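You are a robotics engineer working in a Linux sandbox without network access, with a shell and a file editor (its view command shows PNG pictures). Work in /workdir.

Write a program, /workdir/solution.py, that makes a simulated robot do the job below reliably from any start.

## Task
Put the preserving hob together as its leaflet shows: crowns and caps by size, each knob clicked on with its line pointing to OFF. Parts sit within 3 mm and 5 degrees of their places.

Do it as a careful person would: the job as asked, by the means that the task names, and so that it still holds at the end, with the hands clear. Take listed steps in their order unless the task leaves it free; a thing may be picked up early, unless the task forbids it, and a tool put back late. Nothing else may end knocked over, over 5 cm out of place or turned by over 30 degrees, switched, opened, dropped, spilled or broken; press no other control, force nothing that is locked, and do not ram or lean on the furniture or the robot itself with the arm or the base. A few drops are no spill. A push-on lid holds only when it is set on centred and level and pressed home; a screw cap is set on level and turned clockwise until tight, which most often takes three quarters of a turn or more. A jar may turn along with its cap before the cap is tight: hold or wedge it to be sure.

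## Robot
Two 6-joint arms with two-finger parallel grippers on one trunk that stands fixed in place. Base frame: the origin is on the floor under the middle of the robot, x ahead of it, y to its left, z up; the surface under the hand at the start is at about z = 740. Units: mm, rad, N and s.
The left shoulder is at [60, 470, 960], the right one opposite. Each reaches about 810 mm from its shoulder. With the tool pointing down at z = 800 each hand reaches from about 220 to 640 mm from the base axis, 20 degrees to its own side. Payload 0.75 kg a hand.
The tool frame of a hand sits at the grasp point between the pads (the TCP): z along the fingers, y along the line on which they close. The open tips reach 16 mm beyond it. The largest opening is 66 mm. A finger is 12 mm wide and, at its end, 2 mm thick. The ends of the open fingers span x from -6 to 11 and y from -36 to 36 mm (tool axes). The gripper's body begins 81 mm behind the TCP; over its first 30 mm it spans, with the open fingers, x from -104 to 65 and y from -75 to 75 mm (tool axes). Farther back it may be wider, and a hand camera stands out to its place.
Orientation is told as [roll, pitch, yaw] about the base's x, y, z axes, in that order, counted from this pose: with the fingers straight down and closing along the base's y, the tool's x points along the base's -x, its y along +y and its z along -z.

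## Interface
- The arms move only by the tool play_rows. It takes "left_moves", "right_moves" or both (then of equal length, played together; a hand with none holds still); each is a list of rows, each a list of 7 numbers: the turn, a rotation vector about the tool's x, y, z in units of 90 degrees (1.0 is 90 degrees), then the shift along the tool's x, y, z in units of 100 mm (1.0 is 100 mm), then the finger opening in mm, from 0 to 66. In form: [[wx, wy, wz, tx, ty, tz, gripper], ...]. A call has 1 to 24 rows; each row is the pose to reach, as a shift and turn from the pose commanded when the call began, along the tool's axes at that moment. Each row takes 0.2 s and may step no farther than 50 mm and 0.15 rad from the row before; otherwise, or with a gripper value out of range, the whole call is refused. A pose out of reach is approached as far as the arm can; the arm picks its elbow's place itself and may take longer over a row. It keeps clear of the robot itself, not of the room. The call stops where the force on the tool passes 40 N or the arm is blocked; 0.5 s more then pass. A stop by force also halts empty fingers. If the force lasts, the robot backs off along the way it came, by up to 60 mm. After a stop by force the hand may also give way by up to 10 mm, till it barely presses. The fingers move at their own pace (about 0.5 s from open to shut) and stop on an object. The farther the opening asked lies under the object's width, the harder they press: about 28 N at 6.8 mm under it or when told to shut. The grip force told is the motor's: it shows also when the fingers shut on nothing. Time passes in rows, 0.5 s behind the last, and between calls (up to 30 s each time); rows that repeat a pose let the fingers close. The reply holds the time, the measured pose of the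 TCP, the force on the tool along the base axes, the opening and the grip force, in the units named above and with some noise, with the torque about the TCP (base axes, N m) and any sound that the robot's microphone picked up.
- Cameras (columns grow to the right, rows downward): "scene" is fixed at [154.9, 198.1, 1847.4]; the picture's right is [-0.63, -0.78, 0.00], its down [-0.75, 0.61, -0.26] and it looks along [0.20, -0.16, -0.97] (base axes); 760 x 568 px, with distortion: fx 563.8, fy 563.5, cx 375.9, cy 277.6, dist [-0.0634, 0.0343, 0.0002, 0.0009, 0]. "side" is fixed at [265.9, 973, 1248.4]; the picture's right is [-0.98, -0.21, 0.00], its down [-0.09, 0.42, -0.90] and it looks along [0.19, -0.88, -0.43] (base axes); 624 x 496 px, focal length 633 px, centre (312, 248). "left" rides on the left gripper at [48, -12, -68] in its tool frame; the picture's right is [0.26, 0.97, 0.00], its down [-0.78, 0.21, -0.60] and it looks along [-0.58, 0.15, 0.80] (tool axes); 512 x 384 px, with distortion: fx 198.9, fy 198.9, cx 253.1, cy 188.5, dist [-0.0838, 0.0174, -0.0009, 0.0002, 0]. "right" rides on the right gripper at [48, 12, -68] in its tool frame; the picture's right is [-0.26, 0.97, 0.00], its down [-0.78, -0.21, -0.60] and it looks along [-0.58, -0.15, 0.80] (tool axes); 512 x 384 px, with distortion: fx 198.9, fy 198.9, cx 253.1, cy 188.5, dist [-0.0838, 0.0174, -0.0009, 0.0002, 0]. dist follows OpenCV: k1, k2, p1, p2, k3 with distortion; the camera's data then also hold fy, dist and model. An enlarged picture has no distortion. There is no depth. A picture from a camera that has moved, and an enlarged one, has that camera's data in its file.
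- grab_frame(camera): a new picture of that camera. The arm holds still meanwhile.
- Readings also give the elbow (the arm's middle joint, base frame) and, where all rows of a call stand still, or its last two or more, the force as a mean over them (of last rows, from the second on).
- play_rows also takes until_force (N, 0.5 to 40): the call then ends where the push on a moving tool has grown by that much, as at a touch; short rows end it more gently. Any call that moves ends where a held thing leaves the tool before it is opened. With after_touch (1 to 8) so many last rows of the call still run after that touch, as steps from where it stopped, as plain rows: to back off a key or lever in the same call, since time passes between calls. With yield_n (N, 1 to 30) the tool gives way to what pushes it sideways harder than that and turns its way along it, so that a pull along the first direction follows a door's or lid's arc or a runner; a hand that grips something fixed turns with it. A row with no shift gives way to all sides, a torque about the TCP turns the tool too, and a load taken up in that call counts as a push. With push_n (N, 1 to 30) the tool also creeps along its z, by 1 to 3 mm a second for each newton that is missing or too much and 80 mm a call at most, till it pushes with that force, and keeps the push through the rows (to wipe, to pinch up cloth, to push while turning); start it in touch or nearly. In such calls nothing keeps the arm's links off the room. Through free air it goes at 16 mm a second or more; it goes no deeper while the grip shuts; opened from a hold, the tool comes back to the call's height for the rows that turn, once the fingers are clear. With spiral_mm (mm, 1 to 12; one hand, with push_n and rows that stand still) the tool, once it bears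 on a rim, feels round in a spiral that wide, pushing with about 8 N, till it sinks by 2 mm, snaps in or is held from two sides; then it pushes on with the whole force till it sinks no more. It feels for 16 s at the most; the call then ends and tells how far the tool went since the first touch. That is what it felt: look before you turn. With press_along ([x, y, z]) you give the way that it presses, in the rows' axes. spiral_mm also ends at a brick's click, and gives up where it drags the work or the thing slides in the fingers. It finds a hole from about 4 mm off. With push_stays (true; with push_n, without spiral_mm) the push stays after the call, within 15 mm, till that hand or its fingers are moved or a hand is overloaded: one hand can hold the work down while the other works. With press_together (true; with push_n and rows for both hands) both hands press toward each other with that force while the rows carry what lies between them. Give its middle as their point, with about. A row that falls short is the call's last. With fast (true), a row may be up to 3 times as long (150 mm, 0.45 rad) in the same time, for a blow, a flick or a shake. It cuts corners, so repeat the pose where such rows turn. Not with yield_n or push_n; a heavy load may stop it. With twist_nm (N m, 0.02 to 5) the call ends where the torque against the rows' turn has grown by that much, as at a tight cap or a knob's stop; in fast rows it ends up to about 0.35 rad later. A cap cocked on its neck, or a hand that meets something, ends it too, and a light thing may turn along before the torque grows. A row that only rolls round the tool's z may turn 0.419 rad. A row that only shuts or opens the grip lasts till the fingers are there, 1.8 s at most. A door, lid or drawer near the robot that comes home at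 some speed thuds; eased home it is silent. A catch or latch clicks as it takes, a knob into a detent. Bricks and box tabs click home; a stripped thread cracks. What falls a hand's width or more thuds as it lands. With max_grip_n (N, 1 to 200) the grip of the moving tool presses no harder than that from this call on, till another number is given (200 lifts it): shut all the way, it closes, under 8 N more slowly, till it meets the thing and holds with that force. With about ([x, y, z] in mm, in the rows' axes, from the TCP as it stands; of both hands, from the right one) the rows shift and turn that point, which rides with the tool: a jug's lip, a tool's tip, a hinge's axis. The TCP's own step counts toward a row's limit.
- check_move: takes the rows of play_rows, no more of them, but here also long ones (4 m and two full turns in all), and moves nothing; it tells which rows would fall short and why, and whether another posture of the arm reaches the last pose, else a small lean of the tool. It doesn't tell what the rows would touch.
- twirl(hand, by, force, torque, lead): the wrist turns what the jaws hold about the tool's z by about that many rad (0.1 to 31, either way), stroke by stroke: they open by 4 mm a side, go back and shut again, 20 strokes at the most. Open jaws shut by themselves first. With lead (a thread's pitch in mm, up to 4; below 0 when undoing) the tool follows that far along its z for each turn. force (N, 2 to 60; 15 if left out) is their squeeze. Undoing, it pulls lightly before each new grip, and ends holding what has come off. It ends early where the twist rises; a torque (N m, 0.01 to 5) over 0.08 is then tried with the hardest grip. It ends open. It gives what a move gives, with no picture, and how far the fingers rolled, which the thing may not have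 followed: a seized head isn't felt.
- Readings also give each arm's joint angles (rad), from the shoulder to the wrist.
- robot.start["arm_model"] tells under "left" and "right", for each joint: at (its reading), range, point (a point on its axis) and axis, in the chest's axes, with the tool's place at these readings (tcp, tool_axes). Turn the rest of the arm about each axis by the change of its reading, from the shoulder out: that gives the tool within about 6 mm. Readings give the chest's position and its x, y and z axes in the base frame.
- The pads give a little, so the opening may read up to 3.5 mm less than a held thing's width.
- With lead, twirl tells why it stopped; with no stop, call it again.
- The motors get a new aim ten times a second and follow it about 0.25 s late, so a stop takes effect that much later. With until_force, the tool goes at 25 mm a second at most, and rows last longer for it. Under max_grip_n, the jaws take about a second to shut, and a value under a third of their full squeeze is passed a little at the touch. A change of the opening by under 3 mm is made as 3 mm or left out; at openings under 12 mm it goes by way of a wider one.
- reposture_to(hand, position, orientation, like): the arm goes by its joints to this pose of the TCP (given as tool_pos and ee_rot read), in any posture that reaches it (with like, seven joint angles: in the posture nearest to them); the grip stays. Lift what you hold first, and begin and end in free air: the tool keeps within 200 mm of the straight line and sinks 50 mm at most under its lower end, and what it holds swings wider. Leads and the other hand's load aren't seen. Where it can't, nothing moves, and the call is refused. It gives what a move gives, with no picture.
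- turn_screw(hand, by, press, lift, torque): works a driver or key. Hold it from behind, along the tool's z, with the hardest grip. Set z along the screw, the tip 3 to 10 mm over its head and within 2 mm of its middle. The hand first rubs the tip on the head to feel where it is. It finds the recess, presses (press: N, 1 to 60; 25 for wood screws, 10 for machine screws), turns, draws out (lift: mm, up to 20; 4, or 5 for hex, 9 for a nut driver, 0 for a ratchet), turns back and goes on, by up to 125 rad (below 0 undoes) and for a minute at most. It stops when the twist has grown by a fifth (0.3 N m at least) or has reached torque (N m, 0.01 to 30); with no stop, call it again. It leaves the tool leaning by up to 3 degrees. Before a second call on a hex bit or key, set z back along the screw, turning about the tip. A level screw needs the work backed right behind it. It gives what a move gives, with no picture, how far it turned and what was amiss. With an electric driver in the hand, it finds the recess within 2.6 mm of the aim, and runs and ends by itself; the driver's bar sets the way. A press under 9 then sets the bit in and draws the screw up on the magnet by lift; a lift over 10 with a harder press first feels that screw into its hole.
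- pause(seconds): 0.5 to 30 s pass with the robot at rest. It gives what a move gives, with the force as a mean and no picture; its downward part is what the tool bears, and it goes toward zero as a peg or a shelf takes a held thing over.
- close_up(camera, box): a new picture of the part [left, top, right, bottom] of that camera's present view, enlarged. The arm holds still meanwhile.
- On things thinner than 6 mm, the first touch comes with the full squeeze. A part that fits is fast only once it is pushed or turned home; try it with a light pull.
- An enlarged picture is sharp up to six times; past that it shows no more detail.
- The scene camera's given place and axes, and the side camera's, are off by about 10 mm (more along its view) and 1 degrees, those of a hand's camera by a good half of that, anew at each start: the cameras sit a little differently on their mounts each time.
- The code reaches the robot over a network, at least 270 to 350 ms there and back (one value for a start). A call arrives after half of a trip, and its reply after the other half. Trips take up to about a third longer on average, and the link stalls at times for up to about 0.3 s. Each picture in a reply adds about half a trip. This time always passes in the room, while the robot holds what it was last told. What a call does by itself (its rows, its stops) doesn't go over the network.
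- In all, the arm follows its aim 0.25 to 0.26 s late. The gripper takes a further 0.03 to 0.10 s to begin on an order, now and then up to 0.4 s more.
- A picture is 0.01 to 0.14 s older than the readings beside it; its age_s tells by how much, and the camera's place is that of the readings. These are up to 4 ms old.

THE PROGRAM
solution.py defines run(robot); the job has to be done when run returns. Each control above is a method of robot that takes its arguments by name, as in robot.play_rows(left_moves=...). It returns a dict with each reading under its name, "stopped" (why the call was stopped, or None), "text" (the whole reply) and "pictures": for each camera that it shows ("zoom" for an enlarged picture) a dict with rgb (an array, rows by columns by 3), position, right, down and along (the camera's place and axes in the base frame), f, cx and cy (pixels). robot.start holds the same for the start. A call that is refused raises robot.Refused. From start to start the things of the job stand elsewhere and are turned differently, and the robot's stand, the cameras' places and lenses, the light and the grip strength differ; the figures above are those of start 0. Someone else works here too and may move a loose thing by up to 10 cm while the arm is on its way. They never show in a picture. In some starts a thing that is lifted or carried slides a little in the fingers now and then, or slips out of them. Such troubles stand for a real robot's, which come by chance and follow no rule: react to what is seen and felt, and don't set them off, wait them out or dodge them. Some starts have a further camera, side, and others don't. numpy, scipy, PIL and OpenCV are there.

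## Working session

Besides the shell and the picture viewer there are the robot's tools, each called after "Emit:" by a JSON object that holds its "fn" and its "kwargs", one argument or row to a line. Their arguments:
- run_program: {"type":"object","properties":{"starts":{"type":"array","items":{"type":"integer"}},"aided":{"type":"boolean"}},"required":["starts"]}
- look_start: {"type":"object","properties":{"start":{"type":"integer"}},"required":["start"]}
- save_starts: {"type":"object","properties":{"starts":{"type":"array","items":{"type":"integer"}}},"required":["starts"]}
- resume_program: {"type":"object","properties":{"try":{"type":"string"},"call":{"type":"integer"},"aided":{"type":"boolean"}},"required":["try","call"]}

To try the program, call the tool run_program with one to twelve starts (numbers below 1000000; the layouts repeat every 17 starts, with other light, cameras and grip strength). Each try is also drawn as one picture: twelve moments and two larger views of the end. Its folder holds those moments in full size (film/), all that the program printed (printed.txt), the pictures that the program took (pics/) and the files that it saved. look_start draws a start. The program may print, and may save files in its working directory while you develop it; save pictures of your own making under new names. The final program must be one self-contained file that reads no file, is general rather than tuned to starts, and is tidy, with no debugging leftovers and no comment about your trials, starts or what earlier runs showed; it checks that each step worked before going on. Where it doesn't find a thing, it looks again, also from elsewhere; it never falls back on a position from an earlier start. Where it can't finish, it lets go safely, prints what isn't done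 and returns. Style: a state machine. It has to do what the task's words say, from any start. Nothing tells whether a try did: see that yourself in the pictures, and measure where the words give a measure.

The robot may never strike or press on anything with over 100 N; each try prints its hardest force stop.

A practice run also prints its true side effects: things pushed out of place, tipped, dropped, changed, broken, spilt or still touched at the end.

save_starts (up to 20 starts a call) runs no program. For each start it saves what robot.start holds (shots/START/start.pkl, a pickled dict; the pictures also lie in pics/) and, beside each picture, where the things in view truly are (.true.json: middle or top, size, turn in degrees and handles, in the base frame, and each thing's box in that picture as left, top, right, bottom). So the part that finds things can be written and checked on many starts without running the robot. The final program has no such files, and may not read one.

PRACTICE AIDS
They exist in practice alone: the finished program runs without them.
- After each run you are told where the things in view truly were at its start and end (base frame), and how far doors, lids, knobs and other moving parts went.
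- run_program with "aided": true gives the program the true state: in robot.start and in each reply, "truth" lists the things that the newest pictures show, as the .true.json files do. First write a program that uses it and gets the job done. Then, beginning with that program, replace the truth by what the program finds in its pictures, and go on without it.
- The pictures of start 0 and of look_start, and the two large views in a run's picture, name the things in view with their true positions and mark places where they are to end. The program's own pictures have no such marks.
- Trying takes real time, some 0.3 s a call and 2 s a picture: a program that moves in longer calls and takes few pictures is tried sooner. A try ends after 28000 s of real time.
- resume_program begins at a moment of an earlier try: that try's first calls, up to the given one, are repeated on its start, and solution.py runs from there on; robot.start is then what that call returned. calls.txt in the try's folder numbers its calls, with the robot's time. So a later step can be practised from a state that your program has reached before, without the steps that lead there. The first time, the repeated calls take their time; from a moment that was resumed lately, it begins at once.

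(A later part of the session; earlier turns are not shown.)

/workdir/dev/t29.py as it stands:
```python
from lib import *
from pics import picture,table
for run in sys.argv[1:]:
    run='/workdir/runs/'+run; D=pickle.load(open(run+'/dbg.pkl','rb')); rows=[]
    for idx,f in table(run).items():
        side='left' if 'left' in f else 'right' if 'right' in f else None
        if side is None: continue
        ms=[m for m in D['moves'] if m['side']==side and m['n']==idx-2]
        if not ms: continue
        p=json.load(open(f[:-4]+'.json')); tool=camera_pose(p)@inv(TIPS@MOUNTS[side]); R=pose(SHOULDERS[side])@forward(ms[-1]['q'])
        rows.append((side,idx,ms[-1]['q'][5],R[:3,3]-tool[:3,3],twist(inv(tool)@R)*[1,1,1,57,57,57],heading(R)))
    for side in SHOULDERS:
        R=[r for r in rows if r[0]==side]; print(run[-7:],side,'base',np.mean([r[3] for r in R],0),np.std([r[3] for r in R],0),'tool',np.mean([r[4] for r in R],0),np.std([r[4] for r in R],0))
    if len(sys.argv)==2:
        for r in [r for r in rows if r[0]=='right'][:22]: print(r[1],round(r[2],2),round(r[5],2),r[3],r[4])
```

```bash
cd /workdir; cat src/g_plan.py
```

```text
# ---------------------------------------------------------------- what stands where, and planning

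ROBOT_PRISMS = [prism(-50, 0, (250, 700), top=95)] + [prism(*s[:2], radius=110, top=300) for s in SHOULDERS.values()]
TABLE_PRISM = (0, 0, 0, 2000, 2000, 0, TABLE)
WIDE, NARROW = 16., 9.                                   # how much wider than a part the fingers come and go


@dataclass(eq=False)
class Grasp:
    """The hand's pose on a part."""
    T: np.ndarray
    grip: Grip


@dataclass(eq=False)
class Part:
    kind: Kind
    T: np.ndarray
    seat: int = None        # the seat that it has been put on
    relays: int = 0         # how often it has been set down on the way
    move: 'Move' = None     # the move that put it on its seat


@dataclass(eq=False)
class Move:
    """One pick and place; source and target are poses of the part. Without a seat the target is on the table."""
    cost: float
    part: Part
    side: str
    grasp: Grasp
    source: np.ndarray
    target: np.ndarray
    seat: int = None

    def opening(self, spare):
        return min(OPEN, self.grasp.grip.width + spare)


def hand_model():
    """Points on the outside of the shut hand, and the way each moves as the hand opens."""
    sections = [finger_corners(back) for back in (0, 3, 6, 10, 14, 19, 24, 30, 37, 45, 54, 64, 75)]
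    finger = np.vstack([np.vstack([c, (c[0] + c[2]) / 2, (c[1] + c[3]) / 2, (c[2] + c[3]) / 2]) for c in sections])
    finger[:, 1] = np.minimum(finger[:, 1], 28)
    body = np.vstack([block((-30, 30), np.linspace(-75, 75, 21), (-97,)), block((-15, 0, 15), (-75, 75), (-97,)),
                      block((36, 48, 60), (-28, -14, 0, 14, 28), (-72, -95)),
                      block((-112, -100, -88), np.linspace(-32, 32, 9), (-105,)),
                      block((-72, -56), np.linspace(-32, 32, 5), (-115,)),
                      block((-45, 45), (-45, 45), (-130, -215))])
    ways = np.repeat([(0, .5, 0), (0, -.5, 0), (0, 0, 0)], [len(finger), len(finger), len(body)], axis=0)
    return np.vstack([finger, finger * (1, -1, 1), body]), ways


HAND_POINTS, HAND_WAYS = hand_model()


def hand_points(opening):
    return HAND_POINTS + np.multiply.outer(opening, HAND_WAYS)


def part_points(kind):
    """Points on the outside of a part."""
    if kind is SUPPORT:
        side = np.vstack([block((55,), np.linspace(-55, 55, 15), (0,)), block((20, 55), (0,), (kind.height,))])
        return np.vstack(carry(turns(4), side))
    return lathe([(kind.radius, 0), (kind.radius / 2, 0), (kind.radius, kind.height)], sides=16)


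def top_of(kind, T):
    return carry(T, part_points(kind))[:, 2].max()


def clearance(points, prisms, far=30.):
    """Least distance of each set of points (..., n, 3) from the prisms, up to `far`."""
    least = np.full(points.shape[:-1], far)
    low, high = points.reshape(-1, 3).min(0) - far, points.reshape(-1, 3).max(0) + far
    for x, y, yaw, half_x, half_y, radius, top in prisms:
        size = np.hypot(half_x, half_y) + radius
        if top < low[2] or not (low[0] - size < x < high[0] + size and low[1] - size < y < high[1] + size):
            continue
        near = points[..., 2] < top + far
        dx, dy, dz = (points[near] - (x, y, top)).T
        u, v = abs(dx * np.cos(yaw) + dy * np.sin(yaw)) - half_x, abs(dy * np.cos(yaw) - dx * np.sin(yaw)) - half_y
        aside = np.hypot(np.maximum(u, 0), np.maximum(v, 0)) - radius
        least[near] = np.minimum(least[near], np.hypot(np.maximum(aside, 0), np.maximum(dz, 0)))
    return least.min(-1)


def grasps_on(kind):
    """The ways to hold a part; the fingertips reach a little past the contacts."""
    return [Grasp(pose(grip.point, (np.radians(grip.roll), 0, 0))
                  @ hand_pose((0, 0, 0), np.radians(yaw), np.radians(tilt)) @ pose(3 * UP), grip)
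            for grip in kind.grips for yaw in grip.yaws for tilt in grip.tilts]


def obstacle(part):
    """The prisms that a part takes up, and their frame."""
    if lean(part.T) < .15:
        return part.kind.prisms, part.T
    points = carry(part.T, part_points(part.kind))
    middle = points.mean(0) * (1, 1, 0)
    return [prism(radius=np.linalg.norm((points - middle)[:, :2], axis=1).max(), top=points[:, 2].max())], pose(middle)


class World:
    """The hob, the parts, and the moves that the arms can make among them."""

    def __init__(self, arms, hob, leaflet, front):
        self.arms, self.hob, self.leaflet, self.front = arms, hob, leaflet, front
        self.parts = []
        self.phantoms = []      # parts that were looked for from near by and were not there
        self.upset = set()      # kinds of which a part has been lost from sight, and may have turned over
        self.snags = []         # hand poses at which something has gone wrong

    def seat_pose(self, kind, seat):
        return self.hob @ pose(kind.seats[seat])

    def free_seats(self, kind):
        taken = [part.seat for part in self.parts if part.kind is kind]
        return [seat for seat in range(len(kind.seats)) if seat not in taken]

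    def loose(self):
        return [part for part in self.parts if part.seat is None]

    def missing(self):
        """The kinds of which not all parts are known."""
        return [kind for kind in KINDS if sum(part.kind is kind for part in self.parts) < len(kind.seats)]

    def over_hob(self, T):
        return (abs((inv(self.hob) @ T)[:2, 3]) < (100, 195)).all()

    def astray(self, part):
        """Whether a loose part is anything but upright on the table."""
        return lean(part.T) > .15 or self.over_hob(part.T)

    def admit(self, parts):
        """Add the parts, the first ones first, as far as they are missing and their place is not taken."""
        for part in parts:
            others = self.loose() + [other for other in self.phantoms if other.kind is part.kind]
            if part.kind in self.missing() and all(apart(part.T, other.T) > 20 for other in others):
                self.parts.append(part)

    def lose(self, part):
        """Forget where a part is."""
        self.parts = [other for other in self.parts if other is not part]
        self.upset.add(part.kind)

    def prisms(self, without=None):
        """All obstacles, the table first."""
        groups = [(ROBOT_PRISMS, pose(TABLE * UP)), (HOB_PRISMS, self.hob), (LEAFLET_PRISMS, self.leaflet)]
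        groups += [obstacle(part) for part in self.parts if part is not without]
        return np.array([TABLE_PRISM] + [
            (*carry(T, [(x, y, 0)])[0, :2], heading(T), half_x, half_y, radius, T[2, 3] + top)
            for prisms, T in groups for x, y, half_x, half_y, radius, top in prisms])

    def floors(self, point, reach, without=None):
        """The heights of what something may rest on within reach of a point: the lowest and the three highest."""
        spot = np.array([[*point[:2], 0]])
        gaps = [(clearance(spot, [row], reach + 1), row[-1]) for row in self.prisms(without)]
        lowest = TABLE + DECK * self.over_hob(pose(point))
        return sorted({round(top) for gap, top in gaps if gap < reach and lowest < top < TABLE + 100})[-3:] + [lowest]

    def things(self, near, without=None):
        """The parts about a pose, as things that block the view."""
        return [(part.kind.shape, part.T) for part in self.parts if part is not without and apart(part.T, near) < 260]

    def blockers(self, near, without=None):
        return self.things(near, without) + [(HOB, self.hob)]

    def strain(self, side, hands, rise):
        """How awkward each of the hand poses is for the arm; infinite if it cannot take it and rise from it."""
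        calibration = self.arms[side].calibration
        _, shoulder, elbow, forearm, pitch, roll = calibration.joints(hands).T
        _, _, raised_elbow, _, _, raised_roll = calibration.joints(pose(rise * UP) @ hands).T
        able = ((shoulder < -.2) & (elbow > .45) & (raised_elbow > .33) & (elbow < 2.3) & (abs(forearm) < 1.7)
                & (pitch > .35) & (pitch < 2.05) & (abs(roll) < 2.85)
                & (abs(roll + (raised_roll - roll) * 150 / rise) < 2.95))
        strain = ((lean(hands @ DOWN) / .55) ** 2 + .12 * roll ** 2 + .3 * forearm ** 2
                  + 25 * np.maximum(.75 - elbow, 0) ** 2 + 3 * np.maximum(.7 - pitch, 0))
        return np.where(able, strain, np.inf)

    def options(self, side, kind, poses, grasps, prisms, spare):
        """For each grasp, the least cost of having it on the part at one of these poses, and that pose."""
        hands = poses[None] @ np.array([grasp.T for grasp in grasps])[:, None]
        cost = np.where((lean(hands @ DOWN) < .92) & (abs(hands[..., 2, 1]) < .22), 0., np.inf)
        able = np.isfinite(cost)
        if able.any():
            cost[able] = self.strain(side, hands[able], 60 if kind is SUPPORT else 35)
        able = np.isfinite(cost)
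        if able.any():
            openings = np.minimum([grasp.grip.width + spare for grasp in grasps], OPEN)[able.nonzero()[0]]
            room = clearance(carry(hands[able], hand_points(openings)), prisms)
            cost[able] += np.where(room > 1.5, 4 * np.exp(-room / 3.5), np.inf)
            for snag in self.snags:
                cost[able] += 3 * np.exp(-((twist(inv(snag) @ hands[able]) / np.repeat([25, .3], 3)) ** 2).sum(1))
        return cost.min(1) + [grasp.grip.price / 2 for grasp in grasps], poses[cost.argmin(1)]

    def seatings(self, kind, seats, grasps, prisms):
        """The options for each arm at each seat."""
        barred = np.array([0 if grasp.grip.final else np.inf for grasp in grasps])
        raised, found = pose(kind.let_go * UP), {}
        for side in self.arms:
            for seat in seats:
                poses = raised @ self.seat_pose(kind, seat) @ turns(kind.symmetry)
                costs, best = self.options(side, kind, poses, grasps, prisms, NARROW)
                found[side, seat] = costs + barred, inv(raised) @ best
        return found

    def spots(self, kind, lying, prisms):
        """Free poses on the table between the arms where a part can be set down, with their costs."""
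        rest = pose((-kind.height / 2, 0, kind.radius)) @ spin(1, np.pi / 2) if lying else np.eye(4)
        yaws = np.radians(np.arange(0, 90, 15) if kind is SUPPORT else np.arange(0, 360, 30))
        yaws = yaws if lying or kind.symmetry else yaws[:1]
        places = block(np.arange(-self.front, -100., 12.), np.arange(-420., 421., 12.), (0,))
        poses = (self.hob @ pose(places)[:, None] @ spin(2, yaws)).reshape(-1, 4, 4)
        poses = poses[abs(poses[:, 1, 3]) < 230]
        inside = block(*[np.linspace(-.5, .5, 5) * kind.radius] * 2, (0,))
        points = carry(poses @ rest, np.vstack([part_points(kind), inside]))
        edge = carry(inv(self.hob), points)[..., 0].min(1) + self.front
        room = np.minimum(clearance(points, prisms[1:], 45.), edge - (0 if kind is SUPPORT else 30 if lying else 15))
        poses, room = poses[room > 6], room[room > 6]
        cost = 3 * np.exp(-room / 12)
        reach = np.max([apart(poses, pose(shoulder)) for shoulder in SHOULDERS.values()], axis=0)
        chosen = []
        for i in np.argsort(cost + np.maximum(reach - 540, 0) / 100):
            turned = abs(wrap(heading(poses[i]) - heading(poses[chosen])))
            if ((apart(poses[i], poses[chosen]) > 45) | (turned > .2)).all():
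                chosen.append(i)
                if len(chosen) == (48 if len(yaws) > 1 else 10):
                    break
        return zip(poses[chosen] @ rest, cost[chosen])

    def plan(self, part, holding=None, direct=True):
        """The best next move that brings a part to a free seat, directly or by way of the table; None if none does.

        With `holding`, the part is in the hand already, as that move has it."""
        kind, prisms, every = part.kind, self.prisms(part), grasps_on(part.kind)
        seats = self.free_seats(kind) or [part.seat]
        ends = self.seatings(kind, seats, every, prisms)
        if holding:
            grasps, picks = [holding.grasp], {holding.side: (np.zeros(1), holding.source[None])}
        else:
            grasps, poses = every, part.T @ turns(kind.symmetry)
            picks = {side: self.options(side, kind, poses, every, prisms, WIDE) for side in self.arms}

        def leg(side, end, seat=None, extra=0.):
            costs = picks[side][0] + end[0] + extra
            g = costs.argmin()
            return Move(costs[g], part, side, grasps[g], picks[side][1][g], end[1][g], seat)

        firsts = self.seatings(kind, seats, grasps, prisms) if holding else ends
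        moves = [leg(side, end, seat) for (side, seat), end in firsts.items() if direct and side in picks]
        toll = 2.5 + 6 * part.relays
        to_go = {side: np.min([ends[side, seat][0] for seat in seats], axis=0) for side in self.arms}
        for lying in (False, True)[:1 + (lean(part.T) > 1 and kind is not SUPPORT)]:
            if min((move.cost for move in moves), default=np.inf) < toll + 1:
                break
            from_spot = dict(to_go)
            for spot, cost in self.spots(kind, lying, prisms):
                poses = spot @ turns(0 if lying else kind.symmetry)
                there = {side: self.options(side, kind, poses, every, prisms, WIDE) for side in self.arms}
                onward = min((there[side][0] + from_spot[side]).min() for side in self.arms)
                extra = toll + cost + (min(onward, 50) if lying and part.relays < 2 else onward)
                for side in self.arms:
                    to_go[side] = np.minimum(to_go[side], there[side][0] + extra)
                for side in picks:
                    end = self.options(side, kind, poses, grasps, prisms, WIDE) if holding else there[side]
                    moves.append(leg(side, end, extra=extra))
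        return min((move for move in moves if np.isfinite(move.cost)), key=lambda move: move.cost, default=None)

    def best_move(self, parts):
        return min(filter(None, map(self.plan, parts)), key=lambda move: move.cost, default=None)

    def make_room(self, stuck):
        """A move that sets aside the nearest part of a later step, for parts that cannot be reached or seated."""
        def distance(part):
            return min(0 if self.over_hob(part.T) and part.seat is None else apart(part.T, other.T) for other in stuck)

        later = [part for part in self.parts if stuck and KINDS.index(part.kind) > KINDS.index(stuck[0].kind)]
        near = [part for part in later if distance(part) < part.kind.radius + 70 and part.relays < 2
                and (part.seat is None or part.kind is not KNOB)]
        return next(filter(None, (self.plan(part, direct=False) for part in sorted(near, key=distance))), None)

    def route(self, side, start, end, points, prisms, margin):
        """The lowest way from over the start to over the end on which the points pass clear of everything."""
        for z in max(start[2, 3], end[2, 3]) + np.arange(0., 170., 10.):
            path = self.arms[side].sweep(*(pose((z - T[2, 3]) * UP) @ T for T in (start, end)))
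            if clearance(carry(path, points), prisms, margin + 1).min() > margin:
                break
        return path
```

```bash
cd /workdir; cat src/j_job.py
```

```text
# ---------------------------------------------------------------- the job

MOST_SETBACKS = 40      # in the whole job
MOST_TRIES = 4          # at placing a part without gripping it anew


class Job:
    """A state machine: each state is a method that does its step, checks it and returns the next state."""

    def __init__(self, robot):
        self.robot = robot
        self.arms = {side: Arm(robot, side) for side in SHOULDERS}
        self.scene = SceneCamera(robot)
        self.world = None
        self.top = None             # the newest view from above
        self.before = None          # the last one in which no part was missing or astray
        self.step = STEPS[0]        # the step of the leaflet that is in hand
        self.doubted = []           # seated parts that need a closer look
        self.searched = False       # whether the hand cameras have looked for what is missing
        self.move = None
        self.held = None            # the part's pose in the hand
        self.aim = None             # the move's target as the moving arm sees it
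        self.tries = self.setbacks = 0

    def run(self):
        state = self.start
        while state:
            try:
                state = state()
            except self.robot.Refused:
                state = self.setback(self.let_go if self.move else self.start)

    # ---- helpers

    @property
    def arm(self):
        return self.arms[self.move.side]

    @property
    def kind(self):
        return self.move.part.kind

    def setback(self, state):
        self.setbacks += 1
        return state if self.setbacks < MOST_SETBACKS else self.give_up

    def snagged(self, T, state):
        """A setback with the part at T: from now on other ways of holding it there are preferred."""
        self.world.snags.append(T @ self.move.grasp.T)
        return self.setback(state)

    def travel(self, arm, end, step=42.):
        """Take a hand, with what it holds, up, across and down to a pose."""
        points, carried, margin = hand_points(max(arm.width(), arm.opening)), None, 16
        if self.held is not None:
            points = np.vstack([points, carry(self.held, part_points(self.kind))])
            carried, margin = self.move.part, 16 + 10 * self.tries
        if not arm.synced:
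            arm.sync()
        path = self.world.route(arm.side, arm.hand(), end, points, self.world.prisms(carried), margin)
        if path[0, 2, 3] - arm.hand()[2, 3] > 3 and not arm.shift(path[0], step):
            return False
        return arm.follow(path, step) and (path[-1, 2, 3] - end[2, 3] < 3 or arm.shift(end, step))

    def park(self, but=None):
        for arm in self.arms.values():
            for _ in range(3):
                if arm is not but and apart(arm.hand(), arm.parking()) > 30:
                    self.travel(arm, arm.parking())

    def above(self, T, margin):
        """The hand's pose that has the fingertips by a margin higher than the part at T, ready to grasp it."""
        hand = T @ self.move.grasp.T
        return pose((top_of(self.kind, T) + margin - hand[2, 3]) * UP) @ hand

    def over(self, height, aside=(0, 0)):
        """The hand's pose that has the held part at a height over its target."""
        hand = pose((*aside, height)) @ self.aim @ inv(self.held)
        return self.arm.within_reach(hand, self.held[:3, 3])

    def height(self):
        """Of the held part over its target."""
        return (self.arm.hand() @ self.held - self.aim)[2, 3]

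    def holding(self):
        return self.arm.opening == 0 and -5 < self.arm.width() - self.move.grasp.grip.width < 2.5

    def pivoted(self):
        """Whether the part has turned in the hand since the move was planned."""
        return np.linalg.norm(twist(self.held @ self.move.grasp.T)[3:]) > .1

    def look_at_held(self):
        """Bring the part's pose in the hand up to date, as far as it can be seen. Gives the fit and the views."""
        fit, views = see_held(self.arm, self.kind, self.held, self.world.blockers(self.arm.hand(), self.move.part))
        if fit.share > .5:
            self.held = inv(views[-1].hand) @ fit.T
        return fit, views

    def measure(self, fit, views):
        """Find the target in the views; gives the pose of the fitted part in the target's frame."""
        move, world = self.move, self.world
        on_hand = inv(views[-1].hand) @ fit.T
        hob = see_hob(self.arm, views, world.hob, world.things(move.target, move.part) + [(self.kind.shape, fit.T)])
        self.aim = move.target if hob is None else hob @ inv(world.hob) @ move.target
        return inv(self.aim) @ self.arm.calibration.hand(views[-1].q) @ on_hand

    def sink(self, start, floor, aside=(0, 0)):
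        """Lower the held part step by step until it is at the floor's height or rests on something."""
        goal = start
        while goal > floor - 3:
            goal = max(min(goal, self.height()) - 7, floor - 3)
            if not self.arm.shift(self.over(goal, aside), 4, free=False):
                return False
            if self.height() > max(goal + 3.5, floor + 4):
                break
        return True

    # ---- getting ready

    def start(self):
        """Take both arms out of the scene camera's sight."""
        for arm in self.arms.values():
            arm.sync()
            if not arm.swing(arm.parking()):
                return self.setback(self.start)
        return self.find_hob

    def find_hob(self):
        hob = self.scene.calibrate()
        if hob is None:
            return self.setback(self.find_hob)
        top = self.scene.overview()
        self.world = World(self.arms, hob, find_leaflet(top, hob), table_front(top, hob))
        return self.calibrate

    def calibrate(self):
        """Let each hand camera see the hob from several sides, to learn where the hands truly are."""
        for arm in self.arms.values():
            views = []
            for end in sight_poses(arm.side, self.world.hob):
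                arm.swing(pose(-5 * (self.setbacks % 4) * UP) @ end)
                views.append(arm.look())
            done = calibrate_arm(arm, views, self.world.hob)
            arm.swing(arm.parking())
            if not done:
                return self.setback(self.calibrate)
        return self.survey

    # ---- keeping track of the parts

    def survey(self):
        """Find the loose parts anew with the scene camera."""
        self.park()
        world, self.top = self.world, self.scene.overview()
        known, world.parts = world.loose(), [part for part in world.parts if part.seat is not None]
        world.admit(standing_parts(self.top, world))
        for part in world.loose():
            part.relays = max([other.relays for other in known if apart(other.T, part.T) < 20], default=0)
        world.admit(known)
        if world.missing() and self.before:
            world.admit(fallen_parts(self.top, self.before, world))
        if not world.missing():
            self.searched = False
            self.before = self.before if any(map(world.astray, world.loose())) and self.before else self.top
        return self.choose

    def search(self):
        """Look for missing parts from close above with the hand cameras."""
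        world, self.searched = self.world, True
        for arm in self.arms.values():
            self.park(but=arm)
            arm.opening = OPEN
            for end in search_poses(arm.side):
                if world.missing() and self.travel(arm, end):
                    whole = arm.look()
                    top = from_above([arm.look_closer(whole, whole.on_plane([(20, 0), (490, 280)], TABLE))])
                    world.admit(standing_parts(top, world))
        world.phantoms = []
        return self.survey

    def choose(self):
        """Pick the easiest move of the leaflet's present step; a part that has been moved before goes first."""
        world = self.world
        step = next((step for step in STEPS if any(world.free_seats(kind) for kind in step)), None)
        if step is not self.step:
            self.step = step
            return self.verify
        if step is None:
            return None
        if world.missing() and not self.searched:
            return self.search
        due = [part for part in world.loose() if part.kind in step]
        begun = [part for part in due if part.relays or world.astray(part)]
        self.move = world.best_move(begun) or world.best_move(due) or world.make_room(due)
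        if self.move is None:
            for part in due:
                world.lose(part)
            self.searched, self.setbacks = False, self.setbacks + 4
            return self.setback(self.survey)
        self.tries = 0
        return self.approach

    def verify(self):
        """Between the steps, see that all seated parts that show from above are still in place."""
        seated = [part for part in self.world.parts if part.seat is not None]
        covered = lambda part: part.kind in [TUBE] + CROWNS and any(
            apart(other.T, part.T) < 10 and other.T[2, 3] > part.T[2, 3] for other in seated)
        self.doubted = [part for part in seated if not covered(part) and not stands_there(self.top, part, self.world)]
        return self.review

    def review(self):
        """Take a hand camera to the next seated part that is in doubt."""
        if not self.doubted:
            self.park()
            return self.choose
        self.move = self.doubted.pop().move
        self.park(but=self.arm)
        self.aim = self.move.target
        hand = self.aim @ self.move.grasp.T
        self.travel(self.arm, pose((TABLE + DECK + SUPPORT.height + 22 - hand[2, 3]) * UP) @ hand)
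        return self.inspect

    # ---- moving one part

    def approach(self):
        """Bring the open hand over the part and find it from there, twice."""
        move, arm, world = self.move, self.arm, self.world
        self.park(but=arm)
        arm.opening = move.opening(WIDE)
        tilt = .01 if lean(move.source) < .03 else .08
        for margin, doubt in ((48, 6), (20, 3)):
            if not (self.travel(arm, self.above(move.source, margin)) if doubt > 3
                    else arm.shift(self.above(move.source, margin))):
                return self.snagged(move.source, self.survey)
            fit, _ = see_part(arm, world, move.part, move.source, doubt, tilt)
            if fit.share < .5:
                world.lose(move.part)
                world.phantoms.append(move.part)
                return self.snagged(move.source, self.survey)
            if not alike(move.source, fit.T):
                move.part.T = fit.T
                return self.snagged(move.source, self.choose)
            move.source = fit.T
        return self.grasp

    def grasp(self):
        """Go down round the part, shut the fingers, lift it and see how it sits in them."""
        move, arm = self.move, self.arm
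        hand = move.source @ move.grasp.T
        if not (arm.settle(self.above(move.source, 6), (1.3, 1.3, 3, .02), 5) and arm.shift(hand, 10, free=False)):
            return self.snagged(move.source, self.let_go)
        if arm.hand()[2, 3] - hand[2, 3] > 6 or not arm.settle(hand, (1.4, 1.4, 1.6, .03), 4):
            return self.snagged(move.source, self.let_go)
        held = inv(arm.hand()) @ move.source
        self.held = pose((0, -carry(held, [move.grasp.grip.point])[0, 1], 0)) @ held
        arm.grip(0)
        arm.heard = ''
        if not self.holding():
            return self.snagged(move.source, self.let_go)
        if not arm.shift(pose((30 if self.kind is SUPPORT else 20) * UP) @ hand, 10):
            return self.mishap
        self.look_at_held()
        return self.transport

    def transport(self):
        if self.pivoted():
            return self.replan
        self.aim = self.move.target
        return self.align if self.travel(self.arm, self.over(self.kind.depth + 16), 32) else self.mishap

    def replan(self):
        """Choose the target anew for the part as it now sits in the hand; after too many tries, on the table."""
        move = self.move
        move.grasp = Grasp(inv(self.held), move.grasp.grip)
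        other = self.world.plan(move.part, holding=move, direct=self.tries < MOST_TRIES)
        if other is None:
            move.target, move.seat = move.source, None
        self.move = other or move
        return self.transport

    def align(self):
        """Over the target, see both the part in the hand and the hob."""
        self.measure(*self.look_at_held())
        return self.replan if self.pivoted() else self.lower

    def lower(self):
        """Let the part sink onto its target; where it catches on a rim, lift it a little and try again."""
        arm, seated = self.arm, self.move.seat is not None
        depth, floor = (self.kind.depth, self.kind.let_go) if seated else (0, 0)
        rim = depth
        for hop in range(5):
            aside = .5 * (hop > 1) * np.array([np.cos(2.1 * hop), np.sin(2.1 * hop)])
            if not (arm.shift(self.over(rim + (6 if hop else 9)), 10)
                    and arm.settle(self.over(rim + 3.5, aside), (.8, .8, 1.5, .015), 3, self.held[:3, 3])
                    and self.sink(rim + 2, floor, aside) and self.holding()):
                return self.mishap
            if self.height() < floor + (4.2 if seated else 8):
                return self.check if seated else self.release
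            rim = min(depth, self.height())
        return self.back_off

    def check(self):
        """Before letting go, see that the part is in its seat."""
        held = self.held
        fit, views = self.look_at_held()
        off = self.measure(fit, views)
        middle = carry(off, [self.kind.height / 2 * UP])[0]
        if fit.share > .6 and (np.linalg.norm(middle[:2]) > 3.5 or off[2, 3] > self.kind.let_go + 4.5):
            return self.back_off
        self.held = held
        return self.press if self.kind is KNOB else self.release

    def press(self):
        """Push the knob down until it clicks."""
        arm = self.arm
        for depth in np.arange(10, 60, 4):
            if arm.clicked() or arm.push() > 33 or not arm.shift(self.over(-depth), 5, free=False):
                break
        arm.relax()
        return self.release if arm.clicked() else self.tug

    def tug(self):
        """Without a click, a light pull tells whether the knob is fast."""
        height = self.height()
        if not (self.arm.shift(self.over(height + 8), 4, free=False) and self.holding()):
            return self.mishap
        if self.height() > height + 3.5:
            return self.back_off
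        self.arm.relax()
        return self.release

    def release(self):
        move, part = self.move, self.move.part
        self.arm.grip(move.opening(NARROW))
        self.held = None
        part.T, part.seat, part.move = move.target, move.seat, move
        part.relays += move.seat is None
        self.arm.shift(pose((self.above(self.aim, 18) - self.arm.hand())[2, 3] * UP) @ self.arm.hand(), 15)
        return self.survey if move.seat is None else self.inspect

    def inspect(self):
        """With the hand clear, measure how the part sits; one that is amiss counts as loose again."""
        part, world = self.move.part, self.world
        self.arm.grip(OPEN)
        fit, views = see_part(self.arm, world, part, self.aim, 3, .04)
        off = self.measure(fit, views)
        turned = abs(wrap(heading(off), 2 * np.pi / part.kind.symmetry)) if part.kind.symmetry else 0
        tilted = lean(off) > (.03 if part.kind is SUPPORT else .075)
        if fit.share < .5:
            world.lose(part)
            return self.setback(self.survey)
        if part.seat is None or np.linalg.norm(off[:2, 3]) > 2.7 or abs(off[2, 3] - .5) > 2.2 or tilted or turned > .07:
            part.T, part.seat = self.move.target @ off, None
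            return self.snagged(self.move.target, self.choose)
        return self.review if self.doubted else self.survey

    # ---- when a step has not worked

    def back_off(self):
        """Lift the part off its target for another try."""
        self.arm.shift(self.over(self.kind.depth + 14), 10)
        return self.retry(self.align) if self.holding() else self.mishap

    def mishap(self):
        """A move was stopped or blocked: go on if the part is still in the hand."""
        if not self.holding():
            return self.setback(self.let_go)
        self.arm.shift(pose(20 * UP) @ self.arm.hand(), 10)
        self.look_at_held()
        return self.retry(self.transport)

    def retry(self, state):
        self.tries += 1
        if self.tries > MOST_TRIES + 2:
            return self.setback(self.let_go)
        return self.snagged(self.move.target, self.replan) if self.tries == MOST_TRIES else state

    def free_hand(self):
        """Set down whatever the hand holds, right where it is, open the fingers and rise."""
        arm = self.arm
        if self.held is not None and self.holding():
            self.aim = arm.hand() @ self.held
            self.sink(0, TABLE - carry(self.aim, part_points(self.kind))[:, 2].min())
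        if self.held is not None:
            self.world.lose(self.move.part)
        self.held = None
        arm.grip(self.move.opening(WIDE))
        arm.shift(pose(35 * UP) @ arm.hand(), 15)

    def let_go(self):
        self.free_hand()
        return self.survey

    def give_up(self):
        try:
            if self.move:
                self.free_hand()
                self.park()
        except self.robot.Refused:
            print('The arms could not be taken clear.')
        for kind in KINDS:
            count = len(self.world.free_seats(kind) if self.world else kind.seats)
            if count:
                print(f'Not done: {count} x {kind.name} not in place.')


def run(robot):
    Job(robot).run()
```

```bash
cd /workdir/dev; cat build.py dbg.py drops.py lg.sh; python3 t29.py $(ls ../runs | grep '^015') | cut -c1-220
```

```text
import sys,glob
src=''.join(open(f).read() for f in sorted(glob.glob('/workdir/src/[a-z]_*.py')))
for f in sys.argv[1:]: src+='\n\n'+open('/workdir/dev/'+f).read()
open('/workdir/solution.py','w').write(src)
import pickle as _pk, time as _tm
np.set_printoptions(suppress=True,linewidth=220,precision=1)
_LOG=None
def say(*a):
    print(*a,file=_LOG,flush=True)
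def six(T): return twist(T)*[1,1,1,57.3,57.3,57.3]
class _Proxy:
    def __init__(s,r): s._r=r; s.start=r.start; s.Refused=r.Refused; s.n=0; s.clock=0; s.truth=r.start.get('truth'); s.truths=[(0,s.truth)]
    def __getattr__(s,name):
        f=getattr(s._r,name)
        def call(**k):
            r=f(**k); s.n+=1; s.clock=r.get('clock',s.clock)
            for p in (r.get('pictures') or {}).values(): p['index']=s.n+1
            if r.get('truth'): s.truth=r['truth']; s.truths.append((s.n,s.truth))
            if r.get('stopped'): say('    STOP',s.n,name,r['stopped'])
            snd=[l for l in r.get('text','').split('\n') if 'sound' in l.lower() or 'click' in l.lower() or 'thud' in l.lower() or 'hear' in l.lower()]
            if snd: say('    SOUND',s.n,snd)
            if name=='play_rows' and len(k)>1: say('    OPT',{a:b for a,b in k.items() if 'moves' not in a},' | '.join(l for l in r['text'].split('\n') if not l.startswith(('left_','right_','chest','clock')))[:400])
            return r
        return call
_WORLDS=[];_FITS=[];_MOVES=[];_STATE=[None]
def _record(tag,fit,shape_name,extra=''):
    rec=dict(tag=tag,shape=shape_name,T=fit.T,good=fit.good,n=_R.n,views=[(v.picture['index'],v.T,getattr(v,'hand',None),v.project(carry(fit.T,p)).astype(np.float32)) for v,p,*_ in fit.matches])
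    _FITS.append(rec); say(f'    {tag} #{len(_FITS)-1} pic{rec["views"][-1][0]} {shape_name} share {fit.share:.2f} n {fit.count} x {fit.x*[1,1,1,57.3,57.3,57.3]} {extra}')
_last=[None]
_Fit=Fit
class Fit(_Fit):
    def __init__(s,*a,**k): _Fit.__init__(s,*a,**k); _last[0]=s
def _wrap(name,after):
    f=globals()[name]
    def g(*a,**k):
        r=f(*a,**k); after(r,*a,**k); return r
    globals()[name]=g
_wrap('see_part',lambda r,arm,world,part,*a,**k:_record('stand',r[0],part.kind.name,f'lean {np.degrees(lean(r[0].T)):.1f}'))
_wrap('find_fallen',lambda r,view,kind,px,reach,*a,**k:say('    fallen?',kind.name,np.array(px),round(reach),f'share {r.share:.2f} n {r.count} at {r.T[:3,3]} lean {np.degrees(lean(r.T)):.0f}'))
_wrap('stands_there',lambda r,top,part,*a,**k:say('    stands',part.kind.name,part.seat,r,f'share {_last[0].share:.2f} x {_last[0].x*[1,1,1,57.3,57.3,57.3]}'))
_wrap('see_held',lambda r,arm,kind,held,*a,**k:_record('held',r[0],kind.name,f'w {arm.width()} lean {np.degrees(lean(r[0].T)):.1f}'))
_wrap('see_hob',lambda r,arm,views,hob,*a,**k:_record('hob',_last[0],'hob','' if r is None else six(inv(hob)@r)))
_wrap('calibrate_arm',lambda r,arm,*a:say('    calib',arm.side,r,len(arm.calibration.sightings),six(arm.mount@inv(MOUNTS[arm.side])),np.abs(arm.calibration.values/Calibration.SPREAD).max().round(1)))
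_meas=Job.measure
def _m(s,fit,views):
    r=_meas(s,fit,views); say('    OFF',six(r),_truth(s)); return r
Job.measure=_m
_sync=Arm.sync
def _s(s):
    h=s.hand(); d=s.droop.copy(); _sync(s); say('      sync',s.side,_R.n,s.synced,s.hand()[:3,3]-h[:3,3],d*1000)
Arm.sync=_s
_follow=Arm.follow
def _f(s,path,*a,**k):
    h0=s.hand(); q0=s.angles(s.reading()); r=_follow(s,path,*a,**k); h=s.hand()
    _MOVES.append(dict(n=_R.n,side=s.side,q0=q0,q=s.angles(s.reading()),cmd=s.angles(s.command),want=s.calibration.joints(path[-1:])[0],trend=s.trend.copy(),free=k.get('free',True),w=s.width(),state=_STATE[0],F=s.reply[s.side+'_wrist_force'],joints=s.reply[s.side+'_joint angles']))
    say(f'      mv {_R.n} d {path[-1][:3,3]-h0[:3,3]} miss {np.r_[h[:3,3]-path[-1][:3,3],six(h@inv(path[-1]))[3:]]} F {np.array(s.reply[s.side+"_wrist_force"])} w {s.width()}', (f'h {_JOB.height():.1f} '+_truth(_JOB)[5:]) if _STATE[0][0] in('lower','press') else ''); return r
Arm.follow=_f
_NAMES={'mixer tube':TUBE,'pan support':SUPPORT,'hob knob':KNOB}
for _s,_a,_b in zip(BURNERS,CROWNS,CAPS): _NAMES[_s+' burner crown']=_a; _NAMES[_s+' burner cap']=_b
def _truth(job):
    if not _R.truth or job.move is None: return ''
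    hob=[t for t in _R.start['truth'] if t['name']=='preserving hob']
    if not hob: return ''
    c=np.r_[np.array(hob[0]['centre'][:2])+[0,10],TABLE]; m=job.move; l=carry(inv(job.world.hob),[m.target[:3,3]])[0]
    ts=[t for t in _R.truth if _NAMES.get(t['name']) is m.part.kind]
    if not ts: return 'no truth'
    t=min(ts,key=lambda t:np.linalg.norm(np.array(t['centre'][:2])-c[:2]-l[:2]))
    return f"TRUTH off {np.r_[t['centre'][:2],t['foot_top_z'][0]]-c-l} tilt {t['tilt']} yaw {t['yaw']}"
def run(robot):
    global _LOG,_R,_JOB
    _LOG=open('log.txt','w'); _R=_Proxy(robot); _JOB=job=Job(_R); state=job.start; t0=_tm.time(); _sb=0
    try:
        while state:
            name=state.__name__; m=job.move; _STATE[0]=(name,m and m.part.kind.name,job.held is not None)
            say(f'[{_R.n} {_R.clock:.0f}s {_tm.time()-t0:.0f}r] {name}', f'{m.part.kind.name} {m.side} tilt {np.degrees(lean(m.source@m.grasp.T@DOWN)):.0f} from {m.source[:3,3]} to {m.target[:3,3]} seat {m.seat} cost {m.cost:.1f}' if name=='approach' else '')
            if name=='choose': w=job.world; _WORLDS.append(dict(n=_R.n,hob=w.hob,leaflet=w.leaflet,front=w.front,parts=[(KINDS.index(p.kind),p.T,p.seat,p.relays) for p in w.parts],cal={k:a.calibration.values.copy() for k,a in job.arms.items()}))
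            try: state=state()
            except robot.Refused as e:
                say('    REFUSED',e); state=job.setback(job.let_go if job.move else job.start)
            if _tm.time()-t0>globals().get('CAP',2200): print('CAPPED'); break
            if globals().get('HOOK'): state=HOOK(job,name,state)
            if name=='survey': say('    loose',len([p for p in job.world.parts if p.seat is None]),'seated',len([p for p in job.world.parts if p.seat is not None]))
            if name in('inspect',): say('   ',_truth(job))
            if job.setbacks>_sb: _sb=job.setbacks; say('    SETBACK',_sb,'in',name,'->',state and state.__name__); print('setback',name,m and m.part.kind.name,_R.n)
    finally:
        _pk.dump(dict(fits=_FITS,moves=_MOVES,truths=_R.truths,hob=job.world and job.world.hob,worlds=_WORLDS),open('dbg.pkl','wb'))
        print('time',_R.clock,round(_tm.time()-t0),'setbacks',job.setbacks)
CAP=2600
_rng=np.random.default_rng(int(_tm.time()*1000)%100000)
_dropped={}
def HOOK(job,name,state):
    if name=='grasp' and state==job.transport:
        k=job.kind.name.split()[-1]
        if _dropped.get(k,0)<1+(k=='knob') and _rng.random()<.7 and job.move.part.relays==0 and job.move.source[0,3]>job.world.hob[0,3]-job.world.front+75:
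            _dropped[k]=_dropped.get(k,0)+1
            arm=job.arm; up=_rng.uniform(5,35); tilt=_rng.uniform(-.5,.5)*(k!='support')
            say('    HARNESS drop',k,round(up),round(tilt,2))
            arm.shift(pose(up*UP)@arm.hand()@spin(1,tilt),15)
            arm.grip(min(66,job.move.grasp.grip.width+12)); arm.shift(pose(25*UP)@arm.hand()); arm.grip(0)
            return job.mishap
    return state
#!/bin/bash
# lg.sh run from to [mv]
awk -v a=$2 -v b=$3 '/^\[/{n=substr($1,2)+0} n>=a&&n<=b' /workdir/runs/$1/log.txt | if [ -z "$4" ]; then grep -v "^      mv\|hob #\|\] transport\|\] choose\|\] align\|\] let_go\|\] lower\|\] release\|\] check\|^    TRUTH"; else cat; fi | sed 's/ doubt \[[^]]*\]//; s/  */ /g; s/\[ /[/g' | cut -c1-190
start20 left base [-0.42 -0.53  0.18] [0.19 0.22 0.27] tool [-0.02 -0.63 -0.16  0.06 -0.03 -0.03] [0.36 0.19 0.24 0.04 0.04 0.04]
start20 right base [ 1.01 -0.61  0.07] [0.15 0.25 0.3 ] tool [-0.04 -0.78  0.02 -0.    0.03  0.01] [0.83 0.35 0.38 0.04 0.05 0.05]
start21 left base [-0.28  0.28  0.12] [0.23 0.27 0.24] tool [ 0.29 -0.1  -0.19  0.07  0.01  0.01] [0.27 0.32 0.23 0.05 0.05 0.03]
start21 right base [-1.28 -0.33  0.08] [0.27 0.24 0.29] tool [ 0.84  0.36 -0.13 -0.01  0.04  0.03] [0.73 0.7  0.29 0.05 0.05 0.04]
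start22 left base [-0.62 -0.15  0.16] [0.3  0.24 0.27] tool [ 0.31 -0.55 -0.21  0.02  0.    0.03] [0.26 0.28 0.26 0.04 0.05 0.04]
start22 right base [ 0.16 -1.11  0.15] [0.28 0.23 0.27] tool [ 0.53 -0.52 -0.17 -0.01  0.    0.04] [0.6  0.69 0.27 0.05 0.07 0.04]
start23 left base [0.07 0.01 0.06] [0.17 0.23 0.24] tool [-0.   -0.07 -0.05  0.05  0.03  0.04] [0.24 0.17 0.24 0.05 0.06 0.04]
start23 right base [-0.15  1.3   0.99] [0.43 0.42 0.38] tool [-0.94  0.77 -0.88 -0.04  0.04  0.05] [0.72 0.54 0.38 0.05 0.09 0.04]
start24 left base [0.03 0.08 0.13] [0.2  0.2  0.26] tool [ 0.01 -0.02 -0.1   0.04 -0.04 -0.02] [0.25 0.19 0.25 0.05 0.04 0.04]
start24 right base [-0.72  0.58  0.11] [0.21 0.34 0.53] tool [ 0.22  0.73 -0.17  0.02  0.02 -0.02] [0.56 0.39 0.47 0.06 0.06 0.04]
start25 left base [-0.38  0.37  0.18] [0.21 0.21 0.3 ] tool [ 0.41 -0.04 -0.2   0.02  0.02 -0.07] [0.33 0.31 0.28 0.04 0.04 0.04]
start25 right base [-1.3 -0.7 -0. ] [0.22 0.33 0.23] tool [ 1.08  0.57 -0.27 -0.04  0.02 -0.05] [0.49 0.69 0.29 0.05 0.06 0.03]
start26 left base [0.1  0.06 0.15] [0.2  0.24 0.27] tool [ 0.02 -0.04 -0.15  0.07 -0.02 -0.04] [0.24 0.24 0.26 0.04 0.05 0.05]
start26 right base [-0.92  0.63 -0.03] [0.2  0.29 0.21] tool [ 0.23  0.92 -0.02  0.    0.06 -0.03] [0.55 0.37 0.27 0.08 0.06 0.05]
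start27 left base [-0.19  0.26  0.03] [0.2  0.26 0.28] tool [ 0.27 -0.12 -0.09  0.04  0.01 -0.  ] [0.26 0.26 0.26 0.04 0.05 0.03]
start27 right base [-1.03  0.16  0.03] [0.24 0.23 0.27] tool [ 0.68  0.46 -0.17 -0.01  0.03  0.02] [0.45 0.51 0.31 0.05 0.06 0.04]
start28 left base [-0.2  -0.57  0.21] [0.23 0.23 0.29] tool [-0.1  -0.52 -0.19  0.02 -0.04  0.02] [0.33 0.29 0.31 0.06 0.06 0.06]
start28 right base [ 1.26 -0.06  0.17] [0.22 0.25 0.33] tool [-0.57 -0.35  0.14  0.   -0.02  0.01] [0.78 0.78 0.42 0.05 0.05 0.04]
start29 left base [-0.51 -0.17  0.1 ] [0.23 0.26 0.35] tool [ 0.18 -0.46 -0.15  0.02  0.01  0.02] [0.37 0.26 0.29 0.05 0.05 0.04]
start29 right base [ 0.34 -0.69  0.09] [0.2  0.22 0.29] tool [ 0.09 -0.5  -0.11 -0.03  0.02  0.04] [0.49 0.4  0.31 0.05 0.04 0.04]
start30 left base [-0.5   0.13  0.21] [0.25 0.26 0.32] tool [ 0.36 -0.19 -0.27  0.06 -0.05 -0.01] [0.35 0.29 0.32 0.06 0.08 0.04]
start30 right base [-0.97 -1.15  0.15] [0.2  0.19 0.49] tool [ 1.03  0.03 -0.21  0.02  0.04 -0.  ] [0.74 0.82 0.55 0.04 0.05 0.04]
start31 left base [0.39 0.04 0.2 ] [0.21 0.23 0.32] tool [-0.15  0.07 -0.15 -0.01 -0.03 -0.05] [0.34 0.35 0.32 0.04 0.05 0.04]
start31 right base [-4.2  -0.21  6.63] [4.34 3.75 2.29] tool [ 5.66  2.29 -7.8  -0.01  0.   -0.05] [0.69 1.   0.46 0.05 0.07 0.04]
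```

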